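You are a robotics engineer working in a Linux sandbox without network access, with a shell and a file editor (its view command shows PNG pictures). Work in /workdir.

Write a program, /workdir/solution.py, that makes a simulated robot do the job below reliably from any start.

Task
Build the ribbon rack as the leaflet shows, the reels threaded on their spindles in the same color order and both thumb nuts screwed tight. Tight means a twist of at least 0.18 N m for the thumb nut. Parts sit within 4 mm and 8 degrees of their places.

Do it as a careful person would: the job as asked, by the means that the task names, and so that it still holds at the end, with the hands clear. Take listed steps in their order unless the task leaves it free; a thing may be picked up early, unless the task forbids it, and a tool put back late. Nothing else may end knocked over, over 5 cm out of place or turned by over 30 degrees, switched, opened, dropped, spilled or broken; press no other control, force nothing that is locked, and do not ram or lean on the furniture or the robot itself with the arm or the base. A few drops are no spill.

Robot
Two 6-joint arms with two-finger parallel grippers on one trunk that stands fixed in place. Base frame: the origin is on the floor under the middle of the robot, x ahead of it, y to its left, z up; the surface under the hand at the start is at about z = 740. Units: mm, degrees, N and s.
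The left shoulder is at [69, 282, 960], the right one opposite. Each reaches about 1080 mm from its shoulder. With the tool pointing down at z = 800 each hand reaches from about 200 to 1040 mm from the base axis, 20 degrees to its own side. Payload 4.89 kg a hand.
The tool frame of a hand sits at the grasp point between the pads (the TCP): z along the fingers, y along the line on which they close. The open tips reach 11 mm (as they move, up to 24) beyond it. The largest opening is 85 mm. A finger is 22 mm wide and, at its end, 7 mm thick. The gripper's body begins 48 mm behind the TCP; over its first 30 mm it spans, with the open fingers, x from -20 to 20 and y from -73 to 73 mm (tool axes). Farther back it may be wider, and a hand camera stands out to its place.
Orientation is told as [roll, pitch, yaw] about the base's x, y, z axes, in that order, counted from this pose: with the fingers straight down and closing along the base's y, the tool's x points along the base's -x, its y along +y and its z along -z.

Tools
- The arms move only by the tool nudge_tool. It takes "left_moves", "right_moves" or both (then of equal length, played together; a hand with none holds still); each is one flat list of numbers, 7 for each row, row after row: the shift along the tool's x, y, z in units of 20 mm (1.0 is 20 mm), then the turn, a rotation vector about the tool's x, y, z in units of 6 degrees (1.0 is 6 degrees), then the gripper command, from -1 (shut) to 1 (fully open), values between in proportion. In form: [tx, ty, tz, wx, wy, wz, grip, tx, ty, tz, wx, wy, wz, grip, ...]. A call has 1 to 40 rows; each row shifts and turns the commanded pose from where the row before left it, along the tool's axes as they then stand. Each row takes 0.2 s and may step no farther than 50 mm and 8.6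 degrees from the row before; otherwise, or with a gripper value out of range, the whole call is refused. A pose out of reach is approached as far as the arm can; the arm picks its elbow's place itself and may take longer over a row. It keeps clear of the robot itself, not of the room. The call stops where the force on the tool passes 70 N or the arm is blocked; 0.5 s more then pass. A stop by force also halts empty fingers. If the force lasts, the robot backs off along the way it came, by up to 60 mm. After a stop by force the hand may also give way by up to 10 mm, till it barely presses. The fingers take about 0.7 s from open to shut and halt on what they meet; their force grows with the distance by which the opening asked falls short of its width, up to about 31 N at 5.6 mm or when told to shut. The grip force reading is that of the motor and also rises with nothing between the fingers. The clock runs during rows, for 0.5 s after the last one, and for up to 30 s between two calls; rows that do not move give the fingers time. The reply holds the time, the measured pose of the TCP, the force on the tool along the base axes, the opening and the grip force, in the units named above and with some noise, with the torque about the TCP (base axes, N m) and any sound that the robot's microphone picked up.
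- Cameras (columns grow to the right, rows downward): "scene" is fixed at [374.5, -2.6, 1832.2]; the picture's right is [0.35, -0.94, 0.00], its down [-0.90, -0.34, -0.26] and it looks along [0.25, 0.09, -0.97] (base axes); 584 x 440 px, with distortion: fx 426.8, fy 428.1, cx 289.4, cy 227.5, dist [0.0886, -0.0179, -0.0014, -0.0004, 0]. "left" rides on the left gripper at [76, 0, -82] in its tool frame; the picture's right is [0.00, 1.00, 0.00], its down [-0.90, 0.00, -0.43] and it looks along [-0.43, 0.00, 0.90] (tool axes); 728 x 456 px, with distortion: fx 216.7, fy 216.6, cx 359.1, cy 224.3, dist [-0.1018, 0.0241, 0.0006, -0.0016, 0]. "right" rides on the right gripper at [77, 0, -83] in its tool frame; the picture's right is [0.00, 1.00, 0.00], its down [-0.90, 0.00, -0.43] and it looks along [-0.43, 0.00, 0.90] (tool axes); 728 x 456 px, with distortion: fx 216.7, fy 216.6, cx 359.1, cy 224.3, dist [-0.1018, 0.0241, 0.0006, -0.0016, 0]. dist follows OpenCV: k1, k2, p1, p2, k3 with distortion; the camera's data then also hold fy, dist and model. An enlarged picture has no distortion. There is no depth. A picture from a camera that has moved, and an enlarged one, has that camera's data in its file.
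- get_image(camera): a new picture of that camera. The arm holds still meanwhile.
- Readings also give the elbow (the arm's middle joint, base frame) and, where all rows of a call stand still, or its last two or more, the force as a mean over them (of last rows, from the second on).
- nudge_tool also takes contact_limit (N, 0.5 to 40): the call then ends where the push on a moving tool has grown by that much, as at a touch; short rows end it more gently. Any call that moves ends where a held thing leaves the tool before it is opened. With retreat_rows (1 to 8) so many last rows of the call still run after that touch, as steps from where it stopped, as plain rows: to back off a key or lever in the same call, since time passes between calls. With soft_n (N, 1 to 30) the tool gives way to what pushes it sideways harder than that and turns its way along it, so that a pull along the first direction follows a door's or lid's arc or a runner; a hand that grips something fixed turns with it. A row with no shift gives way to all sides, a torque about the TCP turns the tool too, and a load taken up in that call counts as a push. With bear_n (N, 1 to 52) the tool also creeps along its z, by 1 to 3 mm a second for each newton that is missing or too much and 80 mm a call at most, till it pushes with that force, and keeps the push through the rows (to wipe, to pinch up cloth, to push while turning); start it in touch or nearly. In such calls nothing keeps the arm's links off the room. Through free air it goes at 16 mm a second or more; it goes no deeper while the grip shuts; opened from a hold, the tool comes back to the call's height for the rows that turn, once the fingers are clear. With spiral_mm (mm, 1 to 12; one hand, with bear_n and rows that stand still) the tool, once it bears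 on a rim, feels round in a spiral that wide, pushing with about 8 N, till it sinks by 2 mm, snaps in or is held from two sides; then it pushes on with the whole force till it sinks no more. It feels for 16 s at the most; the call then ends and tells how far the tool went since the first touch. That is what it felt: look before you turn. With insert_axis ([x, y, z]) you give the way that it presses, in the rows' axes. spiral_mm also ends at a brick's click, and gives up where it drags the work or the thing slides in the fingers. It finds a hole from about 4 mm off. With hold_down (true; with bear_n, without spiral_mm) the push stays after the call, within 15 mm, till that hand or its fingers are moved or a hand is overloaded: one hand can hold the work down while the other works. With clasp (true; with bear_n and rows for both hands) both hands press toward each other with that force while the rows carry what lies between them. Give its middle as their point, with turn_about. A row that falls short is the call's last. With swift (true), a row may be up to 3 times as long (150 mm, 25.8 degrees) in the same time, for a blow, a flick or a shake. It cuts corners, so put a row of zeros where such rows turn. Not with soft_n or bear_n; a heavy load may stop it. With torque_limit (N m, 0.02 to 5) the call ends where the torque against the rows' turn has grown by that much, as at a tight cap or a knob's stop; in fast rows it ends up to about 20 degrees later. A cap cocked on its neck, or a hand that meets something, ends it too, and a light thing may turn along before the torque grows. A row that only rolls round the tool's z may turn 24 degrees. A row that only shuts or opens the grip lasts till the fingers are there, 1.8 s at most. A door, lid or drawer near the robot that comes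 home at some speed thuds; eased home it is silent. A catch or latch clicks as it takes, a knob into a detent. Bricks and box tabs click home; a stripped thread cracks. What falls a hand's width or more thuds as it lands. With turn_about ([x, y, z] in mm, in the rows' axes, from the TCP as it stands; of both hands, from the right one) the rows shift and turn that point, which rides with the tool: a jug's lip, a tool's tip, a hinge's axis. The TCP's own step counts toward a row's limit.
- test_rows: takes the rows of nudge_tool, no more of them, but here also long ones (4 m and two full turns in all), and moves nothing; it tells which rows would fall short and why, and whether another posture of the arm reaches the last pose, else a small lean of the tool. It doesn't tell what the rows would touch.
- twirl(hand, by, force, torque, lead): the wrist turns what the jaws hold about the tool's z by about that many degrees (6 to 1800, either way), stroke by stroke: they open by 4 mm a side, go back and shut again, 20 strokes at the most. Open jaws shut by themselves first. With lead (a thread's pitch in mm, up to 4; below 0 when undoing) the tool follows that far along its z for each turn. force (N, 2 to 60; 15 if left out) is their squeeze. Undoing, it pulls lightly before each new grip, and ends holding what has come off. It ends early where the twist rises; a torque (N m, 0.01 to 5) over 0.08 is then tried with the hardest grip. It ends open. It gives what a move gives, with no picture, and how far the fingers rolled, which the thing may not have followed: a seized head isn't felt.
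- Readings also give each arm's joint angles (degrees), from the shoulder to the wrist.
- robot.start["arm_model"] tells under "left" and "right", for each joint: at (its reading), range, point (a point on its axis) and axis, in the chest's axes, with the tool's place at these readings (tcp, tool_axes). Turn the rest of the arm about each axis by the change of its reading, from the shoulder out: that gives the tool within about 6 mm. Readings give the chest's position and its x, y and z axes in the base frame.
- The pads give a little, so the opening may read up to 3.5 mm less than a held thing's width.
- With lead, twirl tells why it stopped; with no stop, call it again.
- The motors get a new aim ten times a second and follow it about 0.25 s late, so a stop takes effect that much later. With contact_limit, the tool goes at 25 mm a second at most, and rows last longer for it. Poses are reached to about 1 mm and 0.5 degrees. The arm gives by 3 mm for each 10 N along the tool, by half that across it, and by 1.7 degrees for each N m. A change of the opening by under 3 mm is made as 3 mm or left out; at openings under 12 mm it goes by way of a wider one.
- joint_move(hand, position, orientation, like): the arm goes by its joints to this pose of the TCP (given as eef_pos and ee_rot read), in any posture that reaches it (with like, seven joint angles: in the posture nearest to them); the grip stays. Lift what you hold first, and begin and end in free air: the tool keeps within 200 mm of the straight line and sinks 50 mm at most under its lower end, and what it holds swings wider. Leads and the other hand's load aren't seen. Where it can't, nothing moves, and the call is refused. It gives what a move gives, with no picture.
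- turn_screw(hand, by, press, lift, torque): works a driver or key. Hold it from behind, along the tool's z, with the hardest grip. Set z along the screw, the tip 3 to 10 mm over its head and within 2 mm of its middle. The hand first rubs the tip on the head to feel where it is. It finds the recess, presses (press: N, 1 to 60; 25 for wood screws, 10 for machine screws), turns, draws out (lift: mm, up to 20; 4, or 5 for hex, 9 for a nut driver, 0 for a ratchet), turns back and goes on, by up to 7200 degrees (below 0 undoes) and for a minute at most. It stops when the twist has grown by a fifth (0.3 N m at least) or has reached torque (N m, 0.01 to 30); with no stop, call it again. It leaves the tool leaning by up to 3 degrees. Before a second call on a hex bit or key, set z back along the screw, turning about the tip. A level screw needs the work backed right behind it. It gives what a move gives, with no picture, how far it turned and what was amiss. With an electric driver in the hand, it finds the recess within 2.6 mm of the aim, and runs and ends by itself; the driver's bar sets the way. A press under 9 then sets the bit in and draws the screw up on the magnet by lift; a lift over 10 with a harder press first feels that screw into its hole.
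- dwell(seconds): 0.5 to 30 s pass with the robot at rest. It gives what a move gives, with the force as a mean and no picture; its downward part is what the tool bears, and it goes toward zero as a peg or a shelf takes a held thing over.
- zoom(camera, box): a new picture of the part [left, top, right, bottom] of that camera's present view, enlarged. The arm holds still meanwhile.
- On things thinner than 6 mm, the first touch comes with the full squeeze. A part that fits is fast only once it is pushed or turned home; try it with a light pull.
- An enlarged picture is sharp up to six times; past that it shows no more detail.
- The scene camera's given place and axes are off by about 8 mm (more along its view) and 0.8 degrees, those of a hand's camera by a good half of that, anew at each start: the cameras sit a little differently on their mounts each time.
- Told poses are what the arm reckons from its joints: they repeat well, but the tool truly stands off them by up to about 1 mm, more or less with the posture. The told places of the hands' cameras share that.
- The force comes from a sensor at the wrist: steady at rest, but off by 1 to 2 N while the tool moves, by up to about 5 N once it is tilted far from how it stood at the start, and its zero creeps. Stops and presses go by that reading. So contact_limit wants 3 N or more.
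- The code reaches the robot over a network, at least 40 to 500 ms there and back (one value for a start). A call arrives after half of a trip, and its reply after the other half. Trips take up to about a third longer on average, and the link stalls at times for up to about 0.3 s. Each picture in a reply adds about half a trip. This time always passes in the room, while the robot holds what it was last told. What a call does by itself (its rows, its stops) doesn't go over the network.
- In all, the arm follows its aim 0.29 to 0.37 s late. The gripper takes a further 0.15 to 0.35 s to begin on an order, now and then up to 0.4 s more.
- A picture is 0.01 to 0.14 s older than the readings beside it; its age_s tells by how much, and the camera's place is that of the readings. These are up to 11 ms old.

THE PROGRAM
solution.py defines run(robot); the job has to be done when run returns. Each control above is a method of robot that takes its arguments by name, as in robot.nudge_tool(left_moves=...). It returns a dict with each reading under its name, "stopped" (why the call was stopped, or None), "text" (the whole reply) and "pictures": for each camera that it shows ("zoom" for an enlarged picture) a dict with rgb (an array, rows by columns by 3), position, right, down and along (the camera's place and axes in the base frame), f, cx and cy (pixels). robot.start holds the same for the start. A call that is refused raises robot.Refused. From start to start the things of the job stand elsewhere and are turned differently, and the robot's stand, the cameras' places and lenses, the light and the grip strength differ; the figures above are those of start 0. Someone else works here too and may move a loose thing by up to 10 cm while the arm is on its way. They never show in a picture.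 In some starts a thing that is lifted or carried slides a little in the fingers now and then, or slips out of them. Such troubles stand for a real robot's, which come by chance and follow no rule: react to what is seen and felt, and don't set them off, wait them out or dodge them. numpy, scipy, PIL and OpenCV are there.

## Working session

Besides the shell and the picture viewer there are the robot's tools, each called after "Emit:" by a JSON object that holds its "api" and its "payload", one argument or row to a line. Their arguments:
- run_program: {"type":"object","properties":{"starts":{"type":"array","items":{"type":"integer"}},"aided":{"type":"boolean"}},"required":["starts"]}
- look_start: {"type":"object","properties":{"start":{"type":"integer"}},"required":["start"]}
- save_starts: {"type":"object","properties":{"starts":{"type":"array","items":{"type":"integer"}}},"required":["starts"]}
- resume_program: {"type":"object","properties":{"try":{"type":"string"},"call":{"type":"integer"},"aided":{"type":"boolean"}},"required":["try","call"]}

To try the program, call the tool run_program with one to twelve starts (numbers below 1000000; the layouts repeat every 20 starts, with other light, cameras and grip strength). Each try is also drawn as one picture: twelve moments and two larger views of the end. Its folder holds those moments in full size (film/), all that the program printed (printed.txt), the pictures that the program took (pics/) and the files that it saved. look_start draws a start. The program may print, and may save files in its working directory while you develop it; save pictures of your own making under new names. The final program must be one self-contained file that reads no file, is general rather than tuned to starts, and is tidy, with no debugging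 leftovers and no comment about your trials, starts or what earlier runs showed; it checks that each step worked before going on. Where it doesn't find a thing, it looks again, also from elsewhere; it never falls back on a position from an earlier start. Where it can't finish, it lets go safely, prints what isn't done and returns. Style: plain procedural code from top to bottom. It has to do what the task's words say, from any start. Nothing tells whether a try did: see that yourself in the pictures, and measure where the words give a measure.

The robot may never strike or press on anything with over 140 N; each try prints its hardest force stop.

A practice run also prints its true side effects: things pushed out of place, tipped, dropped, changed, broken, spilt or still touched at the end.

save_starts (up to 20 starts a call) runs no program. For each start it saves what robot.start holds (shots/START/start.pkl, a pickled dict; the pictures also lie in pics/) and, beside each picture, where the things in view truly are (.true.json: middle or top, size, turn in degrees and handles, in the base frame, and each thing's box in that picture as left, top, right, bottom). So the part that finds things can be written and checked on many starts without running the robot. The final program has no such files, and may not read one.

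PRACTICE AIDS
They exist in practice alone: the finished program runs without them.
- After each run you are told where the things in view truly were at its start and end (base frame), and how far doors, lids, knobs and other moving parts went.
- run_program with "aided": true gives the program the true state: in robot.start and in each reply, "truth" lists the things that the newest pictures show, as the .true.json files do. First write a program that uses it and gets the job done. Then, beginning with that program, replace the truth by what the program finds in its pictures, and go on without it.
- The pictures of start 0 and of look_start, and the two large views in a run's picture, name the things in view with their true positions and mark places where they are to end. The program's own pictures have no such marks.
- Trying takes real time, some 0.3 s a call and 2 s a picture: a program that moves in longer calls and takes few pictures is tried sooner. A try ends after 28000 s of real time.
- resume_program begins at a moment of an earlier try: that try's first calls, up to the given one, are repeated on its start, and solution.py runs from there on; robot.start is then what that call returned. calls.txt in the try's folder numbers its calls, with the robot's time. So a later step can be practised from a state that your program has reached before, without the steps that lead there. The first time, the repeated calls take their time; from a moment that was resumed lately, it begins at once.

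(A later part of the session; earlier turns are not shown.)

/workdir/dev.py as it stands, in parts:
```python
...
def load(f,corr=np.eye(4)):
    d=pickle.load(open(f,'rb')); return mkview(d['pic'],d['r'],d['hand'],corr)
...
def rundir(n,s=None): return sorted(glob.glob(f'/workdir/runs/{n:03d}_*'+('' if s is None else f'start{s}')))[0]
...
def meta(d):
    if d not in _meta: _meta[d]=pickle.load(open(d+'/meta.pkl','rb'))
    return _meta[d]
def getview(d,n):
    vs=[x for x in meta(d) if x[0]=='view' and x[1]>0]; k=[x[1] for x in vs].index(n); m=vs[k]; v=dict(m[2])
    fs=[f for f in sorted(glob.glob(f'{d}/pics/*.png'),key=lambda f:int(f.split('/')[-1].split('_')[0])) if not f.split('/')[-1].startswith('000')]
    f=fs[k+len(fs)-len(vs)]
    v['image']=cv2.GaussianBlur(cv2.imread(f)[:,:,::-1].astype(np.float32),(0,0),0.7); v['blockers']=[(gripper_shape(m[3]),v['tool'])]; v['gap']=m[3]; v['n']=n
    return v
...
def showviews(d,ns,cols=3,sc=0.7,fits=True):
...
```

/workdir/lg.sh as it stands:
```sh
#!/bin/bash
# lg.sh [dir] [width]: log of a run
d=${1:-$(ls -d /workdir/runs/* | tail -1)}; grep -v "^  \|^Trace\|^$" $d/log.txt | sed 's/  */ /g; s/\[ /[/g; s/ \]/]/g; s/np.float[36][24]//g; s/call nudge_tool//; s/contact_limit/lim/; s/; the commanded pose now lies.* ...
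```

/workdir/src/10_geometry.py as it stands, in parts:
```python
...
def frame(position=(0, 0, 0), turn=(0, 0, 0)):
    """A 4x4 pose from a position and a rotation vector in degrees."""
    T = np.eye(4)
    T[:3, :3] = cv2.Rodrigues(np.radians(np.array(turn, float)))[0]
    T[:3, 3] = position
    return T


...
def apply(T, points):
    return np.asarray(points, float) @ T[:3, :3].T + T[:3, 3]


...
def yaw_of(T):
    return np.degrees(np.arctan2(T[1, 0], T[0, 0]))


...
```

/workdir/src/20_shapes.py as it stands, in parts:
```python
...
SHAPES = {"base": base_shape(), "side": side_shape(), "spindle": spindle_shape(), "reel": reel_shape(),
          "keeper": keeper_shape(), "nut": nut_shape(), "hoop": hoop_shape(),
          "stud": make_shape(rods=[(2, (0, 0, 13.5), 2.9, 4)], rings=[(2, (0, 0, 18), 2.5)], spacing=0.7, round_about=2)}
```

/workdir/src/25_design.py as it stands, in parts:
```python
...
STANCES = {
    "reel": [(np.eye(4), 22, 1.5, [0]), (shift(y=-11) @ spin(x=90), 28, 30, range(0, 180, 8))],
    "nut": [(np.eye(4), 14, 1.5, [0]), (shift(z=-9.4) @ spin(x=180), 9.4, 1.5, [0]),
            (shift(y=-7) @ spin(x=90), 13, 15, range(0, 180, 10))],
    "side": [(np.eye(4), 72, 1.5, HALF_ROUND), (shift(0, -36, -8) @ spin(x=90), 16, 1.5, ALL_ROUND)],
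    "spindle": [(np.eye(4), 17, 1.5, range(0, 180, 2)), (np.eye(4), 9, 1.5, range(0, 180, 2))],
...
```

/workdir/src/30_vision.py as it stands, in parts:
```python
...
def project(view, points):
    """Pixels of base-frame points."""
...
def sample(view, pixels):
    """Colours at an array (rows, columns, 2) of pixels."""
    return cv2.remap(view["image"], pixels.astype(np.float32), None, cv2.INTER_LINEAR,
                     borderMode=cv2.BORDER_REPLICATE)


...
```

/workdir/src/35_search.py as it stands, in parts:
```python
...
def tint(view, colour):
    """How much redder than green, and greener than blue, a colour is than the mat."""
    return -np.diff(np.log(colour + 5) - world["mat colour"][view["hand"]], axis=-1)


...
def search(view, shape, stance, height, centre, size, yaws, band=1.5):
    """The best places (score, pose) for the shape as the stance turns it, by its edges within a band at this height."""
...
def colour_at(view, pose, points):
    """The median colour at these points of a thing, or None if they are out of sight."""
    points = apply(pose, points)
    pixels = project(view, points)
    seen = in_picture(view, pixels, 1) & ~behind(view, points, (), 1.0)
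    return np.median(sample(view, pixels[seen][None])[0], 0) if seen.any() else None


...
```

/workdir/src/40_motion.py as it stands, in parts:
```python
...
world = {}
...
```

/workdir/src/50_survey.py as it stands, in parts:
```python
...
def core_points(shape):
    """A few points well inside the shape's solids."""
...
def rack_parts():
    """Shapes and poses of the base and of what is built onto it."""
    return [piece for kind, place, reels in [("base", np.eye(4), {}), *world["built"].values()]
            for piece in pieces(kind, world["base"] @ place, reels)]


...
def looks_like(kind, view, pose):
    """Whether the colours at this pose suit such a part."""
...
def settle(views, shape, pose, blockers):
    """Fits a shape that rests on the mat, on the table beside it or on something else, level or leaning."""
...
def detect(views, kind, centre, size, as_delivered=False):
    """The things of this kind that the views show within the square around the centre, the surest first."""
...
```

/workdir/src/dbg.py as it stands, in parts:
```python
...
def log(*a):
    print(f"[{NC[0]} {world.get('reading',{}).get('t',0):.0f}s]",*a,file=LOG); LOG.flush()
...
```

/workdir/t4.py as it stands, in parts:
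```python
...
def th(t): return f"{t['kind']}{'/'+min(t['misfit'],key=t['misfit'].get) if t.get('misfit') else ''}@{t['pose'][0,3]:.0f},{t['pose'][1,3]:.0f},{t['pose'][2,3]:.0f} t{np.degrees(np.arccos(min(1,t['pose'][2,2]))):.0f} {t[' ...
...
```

```bash
cd /workdir && ./lg.sh runs/028_start41 260 | head -50; cat > t10.py <<'E'
from dev import *
d=rundir(28,41)
ns=[m[1] for m in meta(d) if m[0]=='view' and m[1]>0]
print(ns)
showviews(d,ns[:2]+ns[6:10]+ns[-30:][:0]+[n for n in ns if 33<n<56][:6],cols=4,sc=0.55,fits=False)
E
python3 t10.py
```

```text
[0 0s] === step 0 prepare ()
[13 25s] calibrate right [-6.21 -1.43 0.04 0.16 0.45 0.32] [676.03 -46.58 769.31 0. 0. -1.42]
[16 30s] survey right (-90, 0) 
[18 38s] survey right (-90, -200) 
[20 47s] survey right (-90, -400) 
[22 55s] survey right (110, -310) 
[35 85s] calibrate left [-1.71 -0.15 -4.74 -0.01 -0.26 0.52] [675.54 -46.58 770.86 0. 0. -1.73]
[38 89s] survey left (-90, 200) 
[40 96s] survey left (-90, 380) 
[40 96s] prepare reel/purple@785,-408,769 t0 0.96 reel/blue@511,-309,769 t0 0.91 reel/yellow@510,-403,769 t0 0.91 reel/orange@485,-176,769 t0 0.89 keeper@669,227,765 t0 0.88 reel/red@736,-317,769 t0 0.87 reel/pink@623,-198,769 t0 0.87 spindle@710,287,766 t0 0.
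[40 96s] === step 1 fit_side ('right',)
[45 105s] examine left side@720,165,821 t0 0.73 -> None
[50 114s] examine left side@718,106,821 t0 0.70 -> None
[55 125s] examine left side@720,168,821 t0 0.62 -> None
[57 131s] survey right (-90, -400) []
[59 136s] survey right (-90, -200) []
[62 146s] survey left (-90, 0) ['side@723,168,818 t3 0.65']
[67 156s] examine left side@723,168,818 t3 0.65 -> None
[69 162s] survey left (-90, 200) ['side@720,166,821 t0 0.73', 'side@718,106,821 t0 0.70']
[74 171s] examine left side@718,106,821 t0 0.70 -> None
[76 180s] survey left (-90, 400) ['side@720,166,821 t0 0.73']
[78 186s] survey right (110, -400) ['side@720,166,821 t0 0.73']
[80 190s] survey right (110, -200) ['side@720,166,821 t0 0.73']
[83 202s] survey left (110, 0) ['side@722,168,821 t0 0.73', 'side@720,109,821 t0 0.60']
[88 211s] examine left side@720,109,821 t0 0.60 -> None
[90 219s] survey left (110, 200) ['side@722,168,821 t0 0.73']
[92 225s] survey left (110, 400) ['side@722,168,821 t0 0.73', 'side@716,109,822 t4 0.57']
[94 230s] survey right (-200, -400) ['side@722,168,821 t0 0.73', 'side@716,109,822 t4 0.57', 'side@447,-468,755 t95 0.54']
[99 238s] examine right side@447,-468,755 t95 0.54 -> None
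[101 245s] survey right (-200, -200) ['side@722,168,821 t0 0.73', 'side@716,109,822 t4 0.57']
[104 254s] survey left (-200, 0) ['side@722,168,821 t0 0.73', 'side@716,109,822 t4 0.57']
[106 260s] survey left (-200, 200) ['side@722,168,821 t0 0.73', 'side@716,109,822 t4 0.57']
[108 266s] survey left (-200, 400) ['side@722,168,821 t0 0.73', 'side@716,109,822 t4 0.57']
[110 271s] survey left (0, 520) ['side@722,168,821 t0 0.73', 'side@716,109,822 t4 0.57']
[110 271s] SETBACK no side was found
[117 280s] examine left side@722,168,821 t0 0.73 -> None
[122 289s] examine left side@716,109,822 t4 0.57 -> None
[127 299s] examine left side@720,168,821 t0 0.70 -> None
[129 306s] survey right (-90, -400) []
[131 311s] survey right (-90, -200) []
[134 320s] survey left (-90, 0) []
[136 328s] survey left (-90, 200) ['side@718,106,821 t0 0.71', 'side@720,166,821 t0 0.71']
[141 336s] examine left side@718,106,821 t0 0.71 -> None
[146 347s] examine left side@720,166,821 t0 0.71 -> None
[148 354s] survey left (-90, 400) []
[150 360s] survey right (110, -400) []
[152 365s] survey right (110, -200) []
[155 376s] survey left (110, 0) ['side@722,168,821 t0 0.78', 'side@720,108,822 t3 0.64']
[160 385s] examine left side@720,108,822 t3 0.64 -> None
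[162 394s] survey left (110, 200) ['side@722,168,821 t0 0.78']
[3, 5, 7, 9, 11, 13, 14, 16, 18, 20, 22, 25, 27, 29, 31, 33, 35, 36, 38, 40, 42, 44, 45, 47, 49, 50, 52, 54, 55, 57, 59, 62, 64, 66, 67, 69, 71, 73, 74, 76, 78, 80, 83, 85, 87, 88, 90, 92, 94, 96, 98, 99, 101, 104, 106, 108, 110, 114, 116, 117, 119, 121, 122, 124, 126, 127, 129, 131, 134, 136, 138, 140, 141, 143, 145, 146, 148, 150, 152, 155, 157, 159, 160, 162, 164, 166, 168, 171, 173, 175, 177, 183, 185, 186, 188, 190, 193, 195, 197, 198, 200, 202, 204, 205, 207, 209, 210, 212, 216, 218, 221, 223, 225, 226, 228, 230, 232, 234, 236, 237, 239, 242, 244, 246, 248]
```

View /workdir/v/m.png

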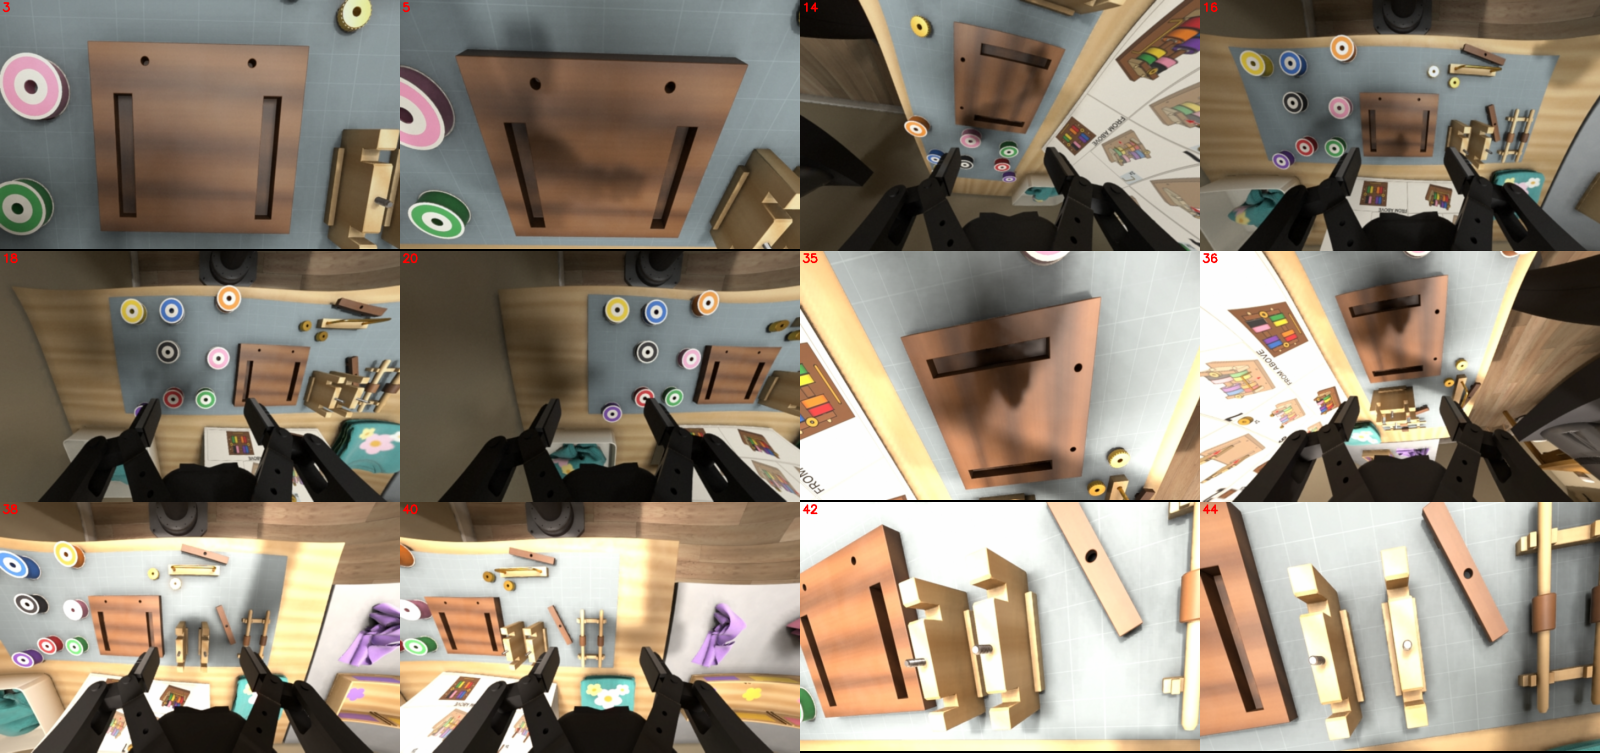

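```bash
cd /workdir && cat > t10.py <<'E'
from dev import *
from t4 import th
d=rundir(28,41)
w=pickle.load(open(d+'/ck1.pkl','rb')); world.update(w)
print({h:np.exp(c) for h,c in world['mat colour'].items()})
for a,b,y in ((42,44,168),(47,49,108),(52,54,168)):
    views=[getview(d,b),getview(d,a)]
    c=np.array([720,y,793.])
    for v in views:
        att,h,band,yaws=STANCES['side'][0]
        hits=search(v,SHAPES['side'],att,world['mat']+h,c[:2],83,yaws,band)
        for s,p in hits[:4]:
            col=colour_at(v,p,core_points(SHAPES['side']))
            print(v['n'],round(s,2),p[:3,3],round(yaw_of(p)),col,tint(v,col),looks_like('side',v,p), round(settle(views,SHAPES['side'],p,rack_parts())[1],2))
    print([th(t) for t in detect(views,'side',c,83)])
v=getview(d,38)
print([th(t) for t in detect([v],'side',c,250,True)])
showviews(d,[44,42,49,47],cols=2,sc=1)
E
python3 t10.py
```

```text
{'right': array([128.01, 137.08, 127.68], dtype=float32), 'left': array([191.38, 192.56, 166.22], dtype=float32)}
44 0.7 [717.5  108.   820.86] 0 [254.64 254.51 236.06] [ 0.01 -0.07] False 0.8
44 0.68 [720.   168.   820.86] 0 [254.54 254.55 240.98] [ 0.01 -0.09] False 0.82
44 0.48 [705.   168.   820.86] 0 [254.03 246.19 219.21] [ 0.04 -0.03] False 0.36
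44 0.42 [735.   168.   820.86] 0 [254.34 252.12 201.06] [0.01 0.07] False 0.31
42 0.61 [717.5  108.   820.86] 0 [181.02 145.59 125.46] [ 0.22 -0.  ] True 0.8
42 0.55 [718.75 168.   820.86] 0 [254.32 254.39 214.26] [0.01 0.02] False 0.81
42 0.44 [688.75 108.   820.86] 0 [164.91 122.1   77.81] [0.3  0.28] True 0.38
42 0.41 [703.75 108.   820.86] 0 [187.58 135.12 105.71] [0.32 0.09] True 0.37
[]
49 0.69 [718.75 108.   820.86] 0 [254.83 254.8  239.63] [ 0.01 -0.09] False 0.83
49 0.65 [720.   168.   820.86] 176 [254.4  220.23 152.41] [0.15 0.21] True 0.85
49 0.45 [703.75 108.   820.86] 0 [253.98 254.05 218.19] [0.01 0.  ] False 0.37
49 0.44 [716.25  53.   820.86] 0 [254.6  202.2  159.74] [0.23 0.08] True 0.32
47 0.63 [720.   168.   820.86] 0 [254.5  254.73 233.15] [ 0.01 -0.06] False 0.85
47 0.62 [718.75 108.   820.86] 0 [254.32 254.17 216.49] [0.01 0.01] False 0.83
47 0.48 [691.25  76.75 820.86] 176 [229.63 176.15 127.64] [0.26 0.16] True 0.26
47 0.48 [725.    75.5  820.86] 176 [236.47 193.68 140.89] [0.2  0.16] True 0.34
['side@720,168,821 t0 0.77/0.85']
54 0.65 [717.5  108.   820.86] 0 [254.42 254.69 244.31] [ 0.01 -0.11] False 0.84
54 0.61 [718.75 168.   820.86] 0 [254.69 254.74 254.26] [ 0.01 -0.15] False 0.82
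54 0.44 [705.   168.   820.86] 0 [254.28 254.59 237.46] [ 0.   -0.08] False 0.32
54 0.41 [733.75 168.   820.86] 0 [254.55 248.44 205.54] [0.03 0.04] False 0.35
52 0.67 [717.5  108.   820.86] 0 [168.15 127.41 110.08] [ 0.27 -0.01] True 0.84
52 0.6 [718.75 168.   820.86] 0 [254.24 253.45 180.85] [0.01 0.18] True 0.82
52 0.46 [688.75 108.   820.86] 0 [155.49 113.44  76.24] [0.31 0.23] True 0.35
52 0.44 [703.75 108.   820.86] 0 [185.57 156.97 121.86] [0.17 0.1 ] True 0.36
[]
['side@720,165,821 t0 0.75/0.83', 'side@718,106,821 t0 0.69/0.76', 'side@702,166,821 t0 0.56/0.62', 'side@731,166,820 t2 0.52/0.61']
```

View /workdir/v/m.png

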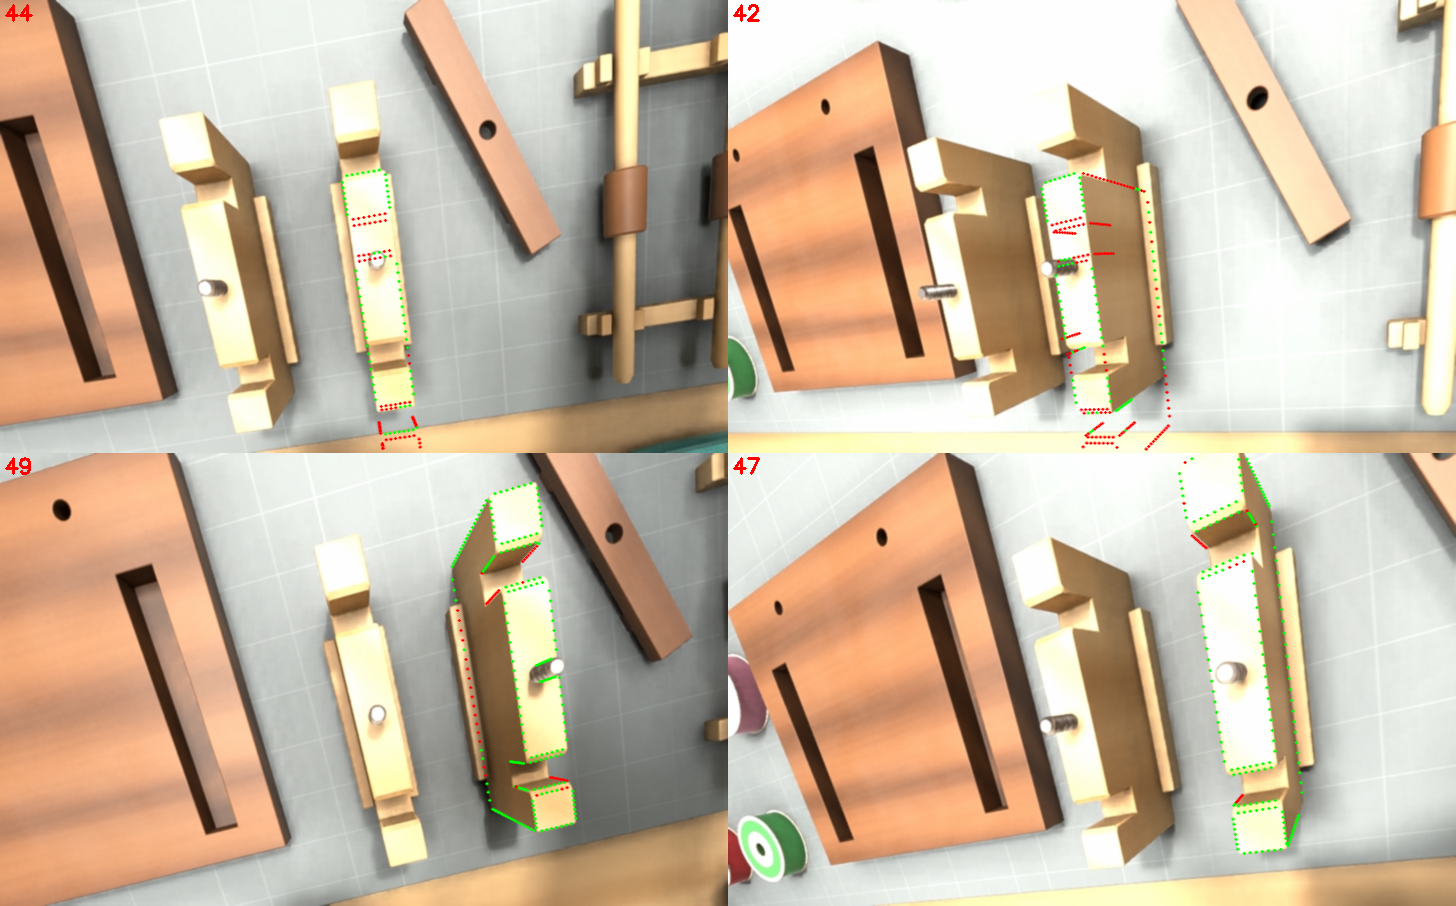

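```bash
cd /workdir && grep -n -i "spindle" runs/028_start40/log.txt | cut -c1-200 | head -40; cat > t10.py <<'E'
from dev import *
d=rundir(28,40)
ns=[m[1] for m in meta(d) if m[0]=='view' and m[1]>0]
print([n for n in ns if 95<n<135 or 235<n<262])
E
python3 t10.py
```

```text
10:[40 99s] prepare reel/orange@599,-129,769 t0 0.89 reel/purple@786,-325,769 t0 0.89 reel/red@769,-230,769 t0 0.86 reel/yellow@544,-47,769 t0 0.85 reel/blue@634,-246,769 t0 0.85 reel/pink@700,-129,76
44:[102 212s] === step 3 fit_spindle ('back',)
45:[106 217s] examine left spindle@767,437,760 t2 0.77 -> ('spindle@765,436,766 t0 0.79', 0.77, 'TE', '[ 0.4 -0.2  1. ]')
47:[112 230s] pick left spindle@765,436,766 t0 0.69 [765.45 435.78 765.96   0.     0.07   0.48] gap 17.3 share 0.64
51:[127 262s] measure_held left spindle [  1.97   0.27 -14.22   0.39  -0.11   0.36] 0.7 TE [-0.9 -2.7 -1.3]
56:[136 279s] measure_held left spindle [  2.15  -0.94 -13.06   0.4    0.31  -0.47] 0.76 TE [-1.3 -2.8  0.5] pur33.2/0.8
60:[151 306s] measure_held left spindle [  2.6   -0.77 -13.4    0.39   0.31  -0.68] 0.74 TE [-1.7 -2.6  0. ] pur32.6/0.9
66:[161 323s] measure_held left spindle [ -0.14  -0.55 -13.39   0.38   0.38  -0.7 ] 0.79 TE [-0.2 -0.3 -0.1] pur25.3/0.7 blu47.6/1.0
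70:[177 357s] measure_held left spindle [ -0.44   1.69 -13.55   0.27  -0.14   0.68] 0.8 TE [-0.9  0.7 -0.4] pur25.1/0.8 blu48.2/1.0
71:[180 360s] measure_held left spindle [ -0.57   1.92 -13.79   0.26  -0.12   0.64] 0.75 TE [-1.   0.6 -0.3] pur25.7/0.8 blu48.1/1.0
77:[189 376s] measure_held left spindle [ -0.36   1.52 -13.5    0.27  -0.04   0.59] 0.74 TE [-0.6  0.5 -0.1] pur24.3/0.7 blu47.3/1.0 pin-31.9/0.7
81:[204 405s] measure_held left spindle [ -0.19   1.58 -13.07   0.26  -0.07   0.56] 0.77 TE [-0.7  0.5 -0.2] pur24.6/0.8 blu47.1/1.0 pin-31.9/0.7
89:[214 422s] measure_held left spindle [ -0.34   1.65 -13.47   0.28   0.05   0.31] 0.8 TE [-1.   0.8 -0.7] pur24.7/0.8 blu47.1/1.0 pin-24.8/0.8 bla-46.9/0.8
91:[221 438s] measure_held left spindle [ -0.29   0.5  -13.18   0.29   0.22   0.48] 0.79 TE [-0.3 -0.  -0.3] pur25.6/0.5 blu47.7/1.0 pin-25.5/1.0 bla-46.8/0.8
92:[223 441s] measure_held left spindle [ -0.98   0.91 -12.19   0.29   0.04   0.64] 0.67 TE [-0.7 -1.5  1.4] pur24.0/0.6 blu46.6/0.8 pin-25.1/0.9 bla-46.2/0.8
93:[225 444s] measure_held left spindle [ -0.95   0.7  -12.98   0.3    0.23   0.51] 0.84 TE [-0.6 -1.  -0.1] pur24.9/0.4 blu48.1/0.9 pin-25.0/1.0 bla-46.2/0.8
94:[227 446s] measure_held left spindle [ -1.37   0.27 -13.38   0.32   0.31   0.45] 0.79 TE [-0.1 -1.6 -0.2] pur25.0/0.4 blu46.8/0.4 pin-24.7/0.9 bla-45.9/0.8
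99:[235 470s] sight_part spindle [ 0.94 -1.13 -0.96 -0.    0.16 -0.09] 0.85 TE [ 0.2  0.  -0.1] 26.3 47.8 -25.2 -46.7
100:[235 470s] === step 4 fit_spindle ('front',)
101:[239 476s] examine left spindle@766,387,766 t0 0.74 -> ('spindle@766,386,766 t0 0.76', 0.73, 'TE', '[ 0.5 -0.1  0.7]')
102:[241 480s] SETBACK the spindle is no longer where it was
103:[249 490s] examine left spindle@766,386,766 t0 0.66 -> None
104:[254 498s] examine left spindle@766,386,766 t0 0.81 -> None
105:[259 507s] examine left spindle@766,386,766 t0 0.83 -> None
108:[263 516s] survey right (-90, -400) ['spindle@766,386,766 t0 0.84']
109:[265 522s] survey right (-90, -200) ['spindle@766,386,766 t0 0.84', 'spindle@766,79,780 t0 0.53']
110:[271 536s] examine left spindle@766,79,780 t0 0.53 -> None
111:[273 544s] survey left (-90, 0) ['spindle@766,386,766 t0 0.84']
112:[275 551s] survey left (-90, 200) ['spindle@766,386,766 t0 0.84']
113:[277 558s] survey left (-90, 400) ['spindle@766,386,766 t0 0.84']
114:[279 565s] survey right (110, -400) ['spindle@766,386,766 t0 0.84']
115:[281 571s] survey right (110, -200) ['spindle@766,386,766 t0 0.84']
116:[284 582s] survey left (110, 0) ['spindle@766,386,766 t0 0.84']
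117:[286 590s] survey left (110, 200) ['spindle@766,386,766 t0 0.84']
118:[288 596s] survey left (110, 400) ['spindle@766,386,766 t0 0.84']
119:[290 602s] survey right (-200, -400) ['spindle@766,386,766 t0 0.84']
120:[292 607s] survey right (-200, -200) ['spindle@766,386,766 t0 0.84']
121:[295 618s] survey left (-200, 0) ['spindle@766,386,766 t0 0.84', 'spindle@529,223,760 t4 0.59']
122:[300 628s] examine left spindle@529,223,760 t4 0.59 -> None
123:[302 635s] survey left (-200, 200) ['spindle@766,386,766 t0 0.84']
[100, 102, 104, 106, 108, 115, 117, 119, 126, 127, 129, 237, 239, 241, 246, 248, 249, 251, 253, 254, 256, 258, 259]
```

Emit:
{"api": "save_starts", "payload": {
  "starts": [200,201,202,203,204,205,206,207,208,209,210,211,212,213,214,215,216,217,218,219]
}}

```text
shots/200: start.pkl, pics/000_scene.true.json, pics/000_right.true.json, pics/000_left.true.json
shots/201: start.pkl, pics/000_scene.true.json, pics/000_right.true.json, pics/000_left.true.json
shots/202: start.pkl, pics/000_scene.true.json, pics/000_right.true.json, pics/000_left.true.json
shots/203: start.pkl, pics/000_scene.true.json, pics/000_right.true.json, pics/000_left.true.json
shots/204: start.pkl, pics/000_scene.true.json, pics/000_right.true.json, pics/000_left.true.json
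shots/205: start.pkl, pics/000_scene.true.json, pics/000_right.true.json, pics/000_left.true.json
shots/206: start.pkl, pics/000_scene.true.json, pics/000_right.true.json, pics/000_left.true.json
shots/207: start.pkl, pics/000_scene.true.json, pics/000_right.true.json, pics/000_left.true.json
shots/208: start.pkl, pics/000_scene.true.json, pics/000_right.true.json, pics/000_left.true.json
shots/209: start.pkl, pics/000_scene.true.json, pics/000_right.true.json, pics/000_left.true.json
shots/210: start.pkl, pics/000_scene.true.json, pics/000_right.true.json, pics/000_left.true.json
shots/211: start.pkl, pics/000_scene.true.json, pics/000_right.true.json, pics/000_left.true.json
shots/212: start.pkl, pics/000_scene.true.json, pics/000_right.true.json, pics/000_left.true.json
shots/213: start.pkl, pics/000_scene.true.json, pics/000_right.true.json, pics/000_left.true.json
shots/214: start.pkl, pics/000_scene.true.json, pics/000_right.true.json, pics/000_left.true.json
shots/215: start.pkl, pics/000_scene.true.json, pics/000_right.true.json, pics/000_left.true.json
shots/216: start.pkl, pics/000_scene.true.json, pics/000_right.true.json, pics/000_left.true.json
shots/217: start.pkl, pics/000_scene.true.json, pics/000_right.true.json, pics/000_left.true.json
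shots/218: start.pkl, pics/000_scene.true.json, pics/000_right.true.json, pics/000_left.true.json
shots/219: start.pkl, pics/000_scene.true.json, pics/000_right.true.json, pics/000_left.true.json
```

```bash
cd /workdir && cat > t10.py <<'E'
from dev import *
d=rundir(28,40)
showviews(d,[237,239,241,126,127,108],cols=2,sc=1)
E
python3 t10.py
```

```text
(no output)
```

View /workdir/v/m.png

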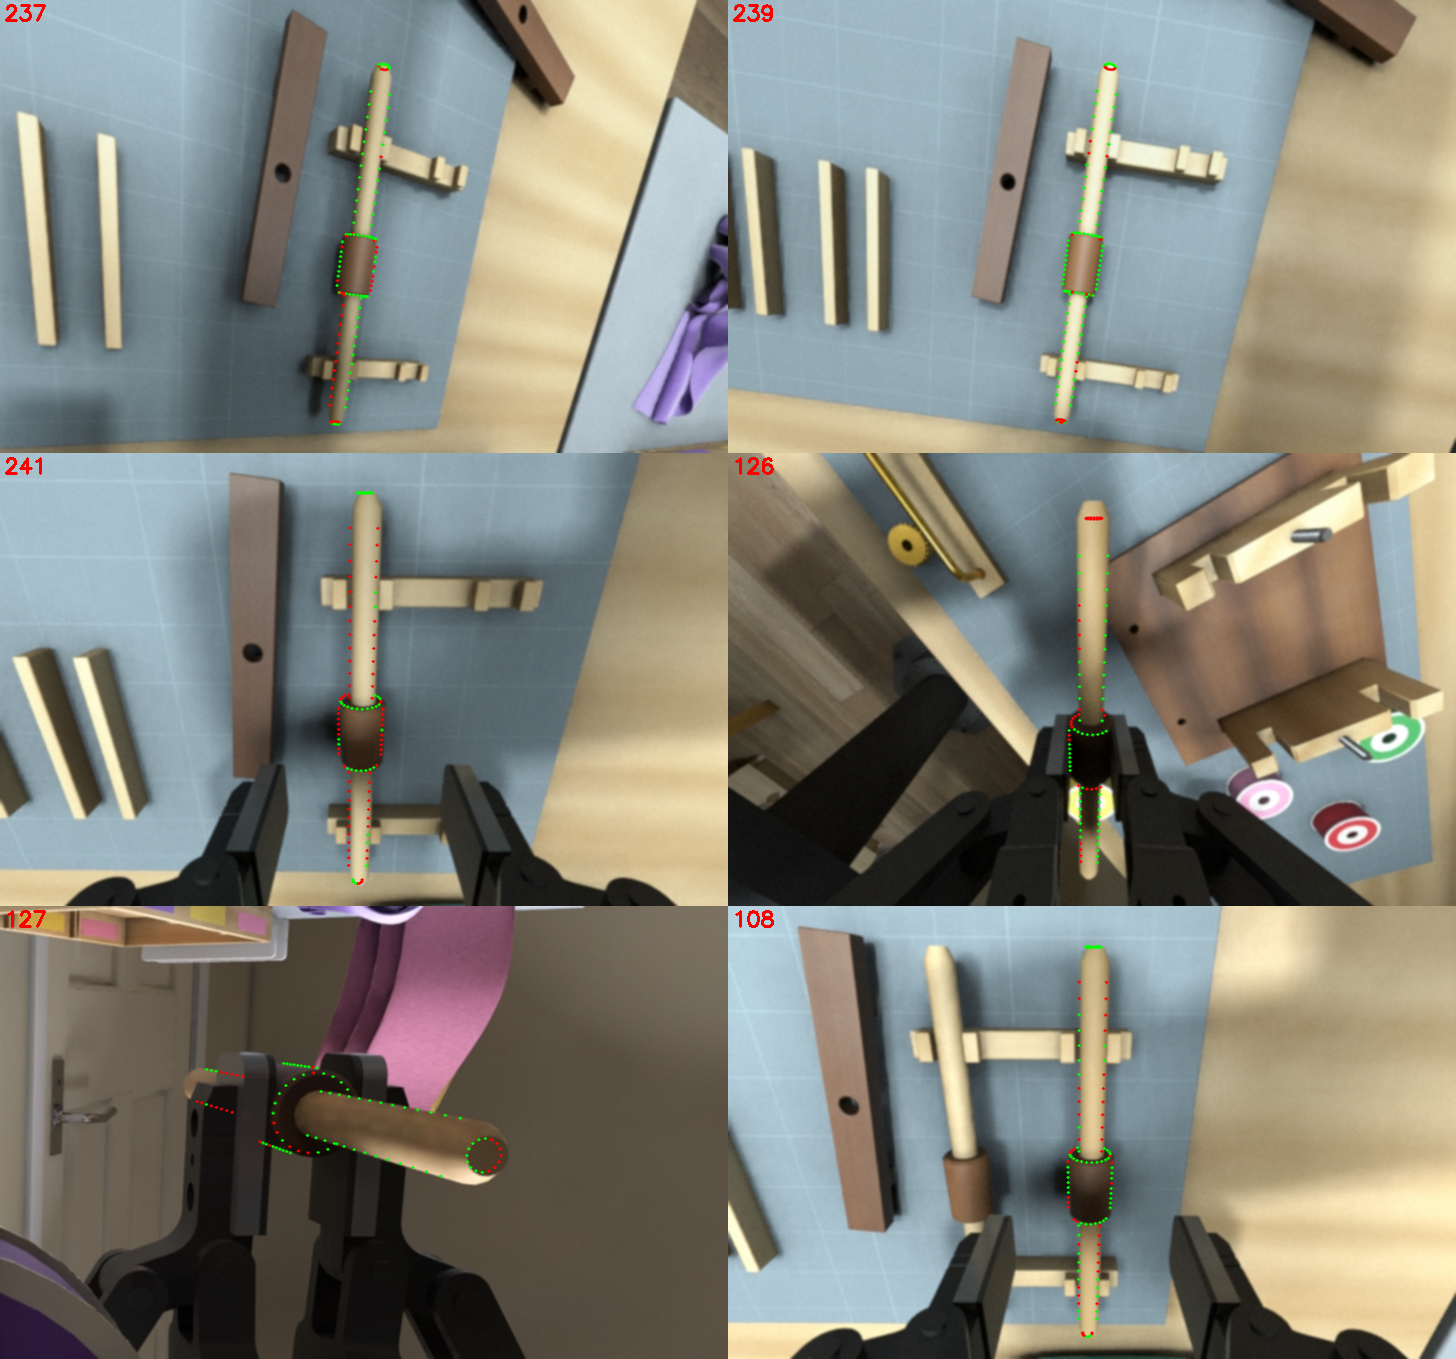

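```bash
cd /workdir && cat > t10.py <<'E'
from dev import *
import matplotlib; 
E
python3 t10.py 2>&1 | tail -1; cat > t10.py <<'E'
from dev import *
d=rundir(28,40)
f=[m for m in meta(d) if m[0]=='fit' and m[1]==[241]][-1]
P=f[4]; v=getview(d,241)
for x in (-60,-30,40):
    ys=np.arange(-7,7.1,0.5)
    pts=apply(frame(P[:3,3],(0,0,yaw_of(P))),np.stack([x+0*ys,ys,0*ys],1))
    c=sample(v,project(v,pts)[None])[0]
    print(x); print(' y ',' '.join(f'{y:4.1f}' for y in ys))
    for k,n in enumerate('RGB'): print(' '+n+' ',' '.join(f'{a:4.0f}' for a in c[:,k]))
    print('R/B',' '.join(f'{a:4.0f}' for a in 100*np.log(c[:,0]/c[:,2])))
print(v['f'],v['f']/np.linalg.norm(v['pose'][:3,3]-P[:3,3]))
E
python3 t10.py
```

```text
ModuleNotFoundError: No module named 'matplotlib'
-60
 y  -7.0 -6.5 -6.0 -5.5 -5.0 -4.5 -4.0 -3.5 -3.0 -2.5 -2.0 -1.5 -1.0 -0.5  0.0  0.5  1.0  1.5  2.0  2.5  3.0  3.5  4.0  4.5  5.0  5.5  6.0  6.5  7.0
 R   103   96   84   77   76   83  104  132  155  170  183  194  199  204  209  210  211  211  207  201  195  188  177  163  144  118  106  107  109
 G    94   87   77   71   70   75   92  116  138  154  166  177  183  189  194  197  197  196  194  188  182  175  164  150  131  108   98   99  101
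 B    68   64   57   54   54   56   67   85  101  115  127  137  144  151  157  160  162  161  157  151  145  138  128  116  101   82   76   79   79
R/B   41   40   38   36   34   39   44   44   43   39   36   34   32   30   28   27   27   27   28   29   30   31   32   34   35   37   33   31   32
-30
 y  -7.0 -6.5 -6.0 -5.5 -5.0 -4.5 -4.0 -3.5 -3.0 -2.5 -2.0 -1.5 -1.0 -0.5  0.0  0.5  1.0  1.5  2.0  2.5  3.0  3.5  4.0  4.5  5.0  5.5  6.0  6.5  7.0
 R    93   92   91   92   97  105  122  150  172  187  199  208  215  219  222  226  228  228  225  220  215  209  198  180  152  115   89   81   80
 G   108  107  106  107  110  113  121  139  157  171  184  192  199  204  209  213  216  215  211  206  200  193  183  167  142  112   94   90   92
 B   116  115  114  115  116  112  106  110  119  130  142  151  158  164  169  173  177  176  172  167  161  155  145  132  115   97   91   95   98
R/B  -22  -22  -23  -22  -18   -6   15   31   37   36   34   32   31   29   28   26   25   26   27   28   29   30   31   32   28   16   -2  -16  -20
40
 y  -7.0 -6.5 -6.0 -5.5 -5.0 -4.5 -4.0 -3.5 -3.0 -2.5 -2.0 -1.5 -1.0 -0.5  0.0  0.5  1.0  1.5  2.0  2.5  3.0  3.5  4.0  4.5  5.0  5.5  6.0  6.5  7.0
 R    56   55   54   54   56   73  105  137  160  174  184  189  191  192  192  191  189  187  186  183  179  173  165  152  130   96   64   51   49
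 G    52   50   50   49   51   66   95  125  146  160  170  176  177  177  177  177  176  174  172  169  165  160  152  139  118   87   58   45   44
 B    39   38   38   37   37   48   72   97  114  125  134  138  139  139  140  141  138  136  135  132  128  123  117  107   92   65   40   30   31
R/B   36   36   36   38   42   41   37   35   33   33   32   31   32   32   31   31   32   32   32   33   33   34   35   35   35   38   48   52   46
379.5 2.417248426729088
```

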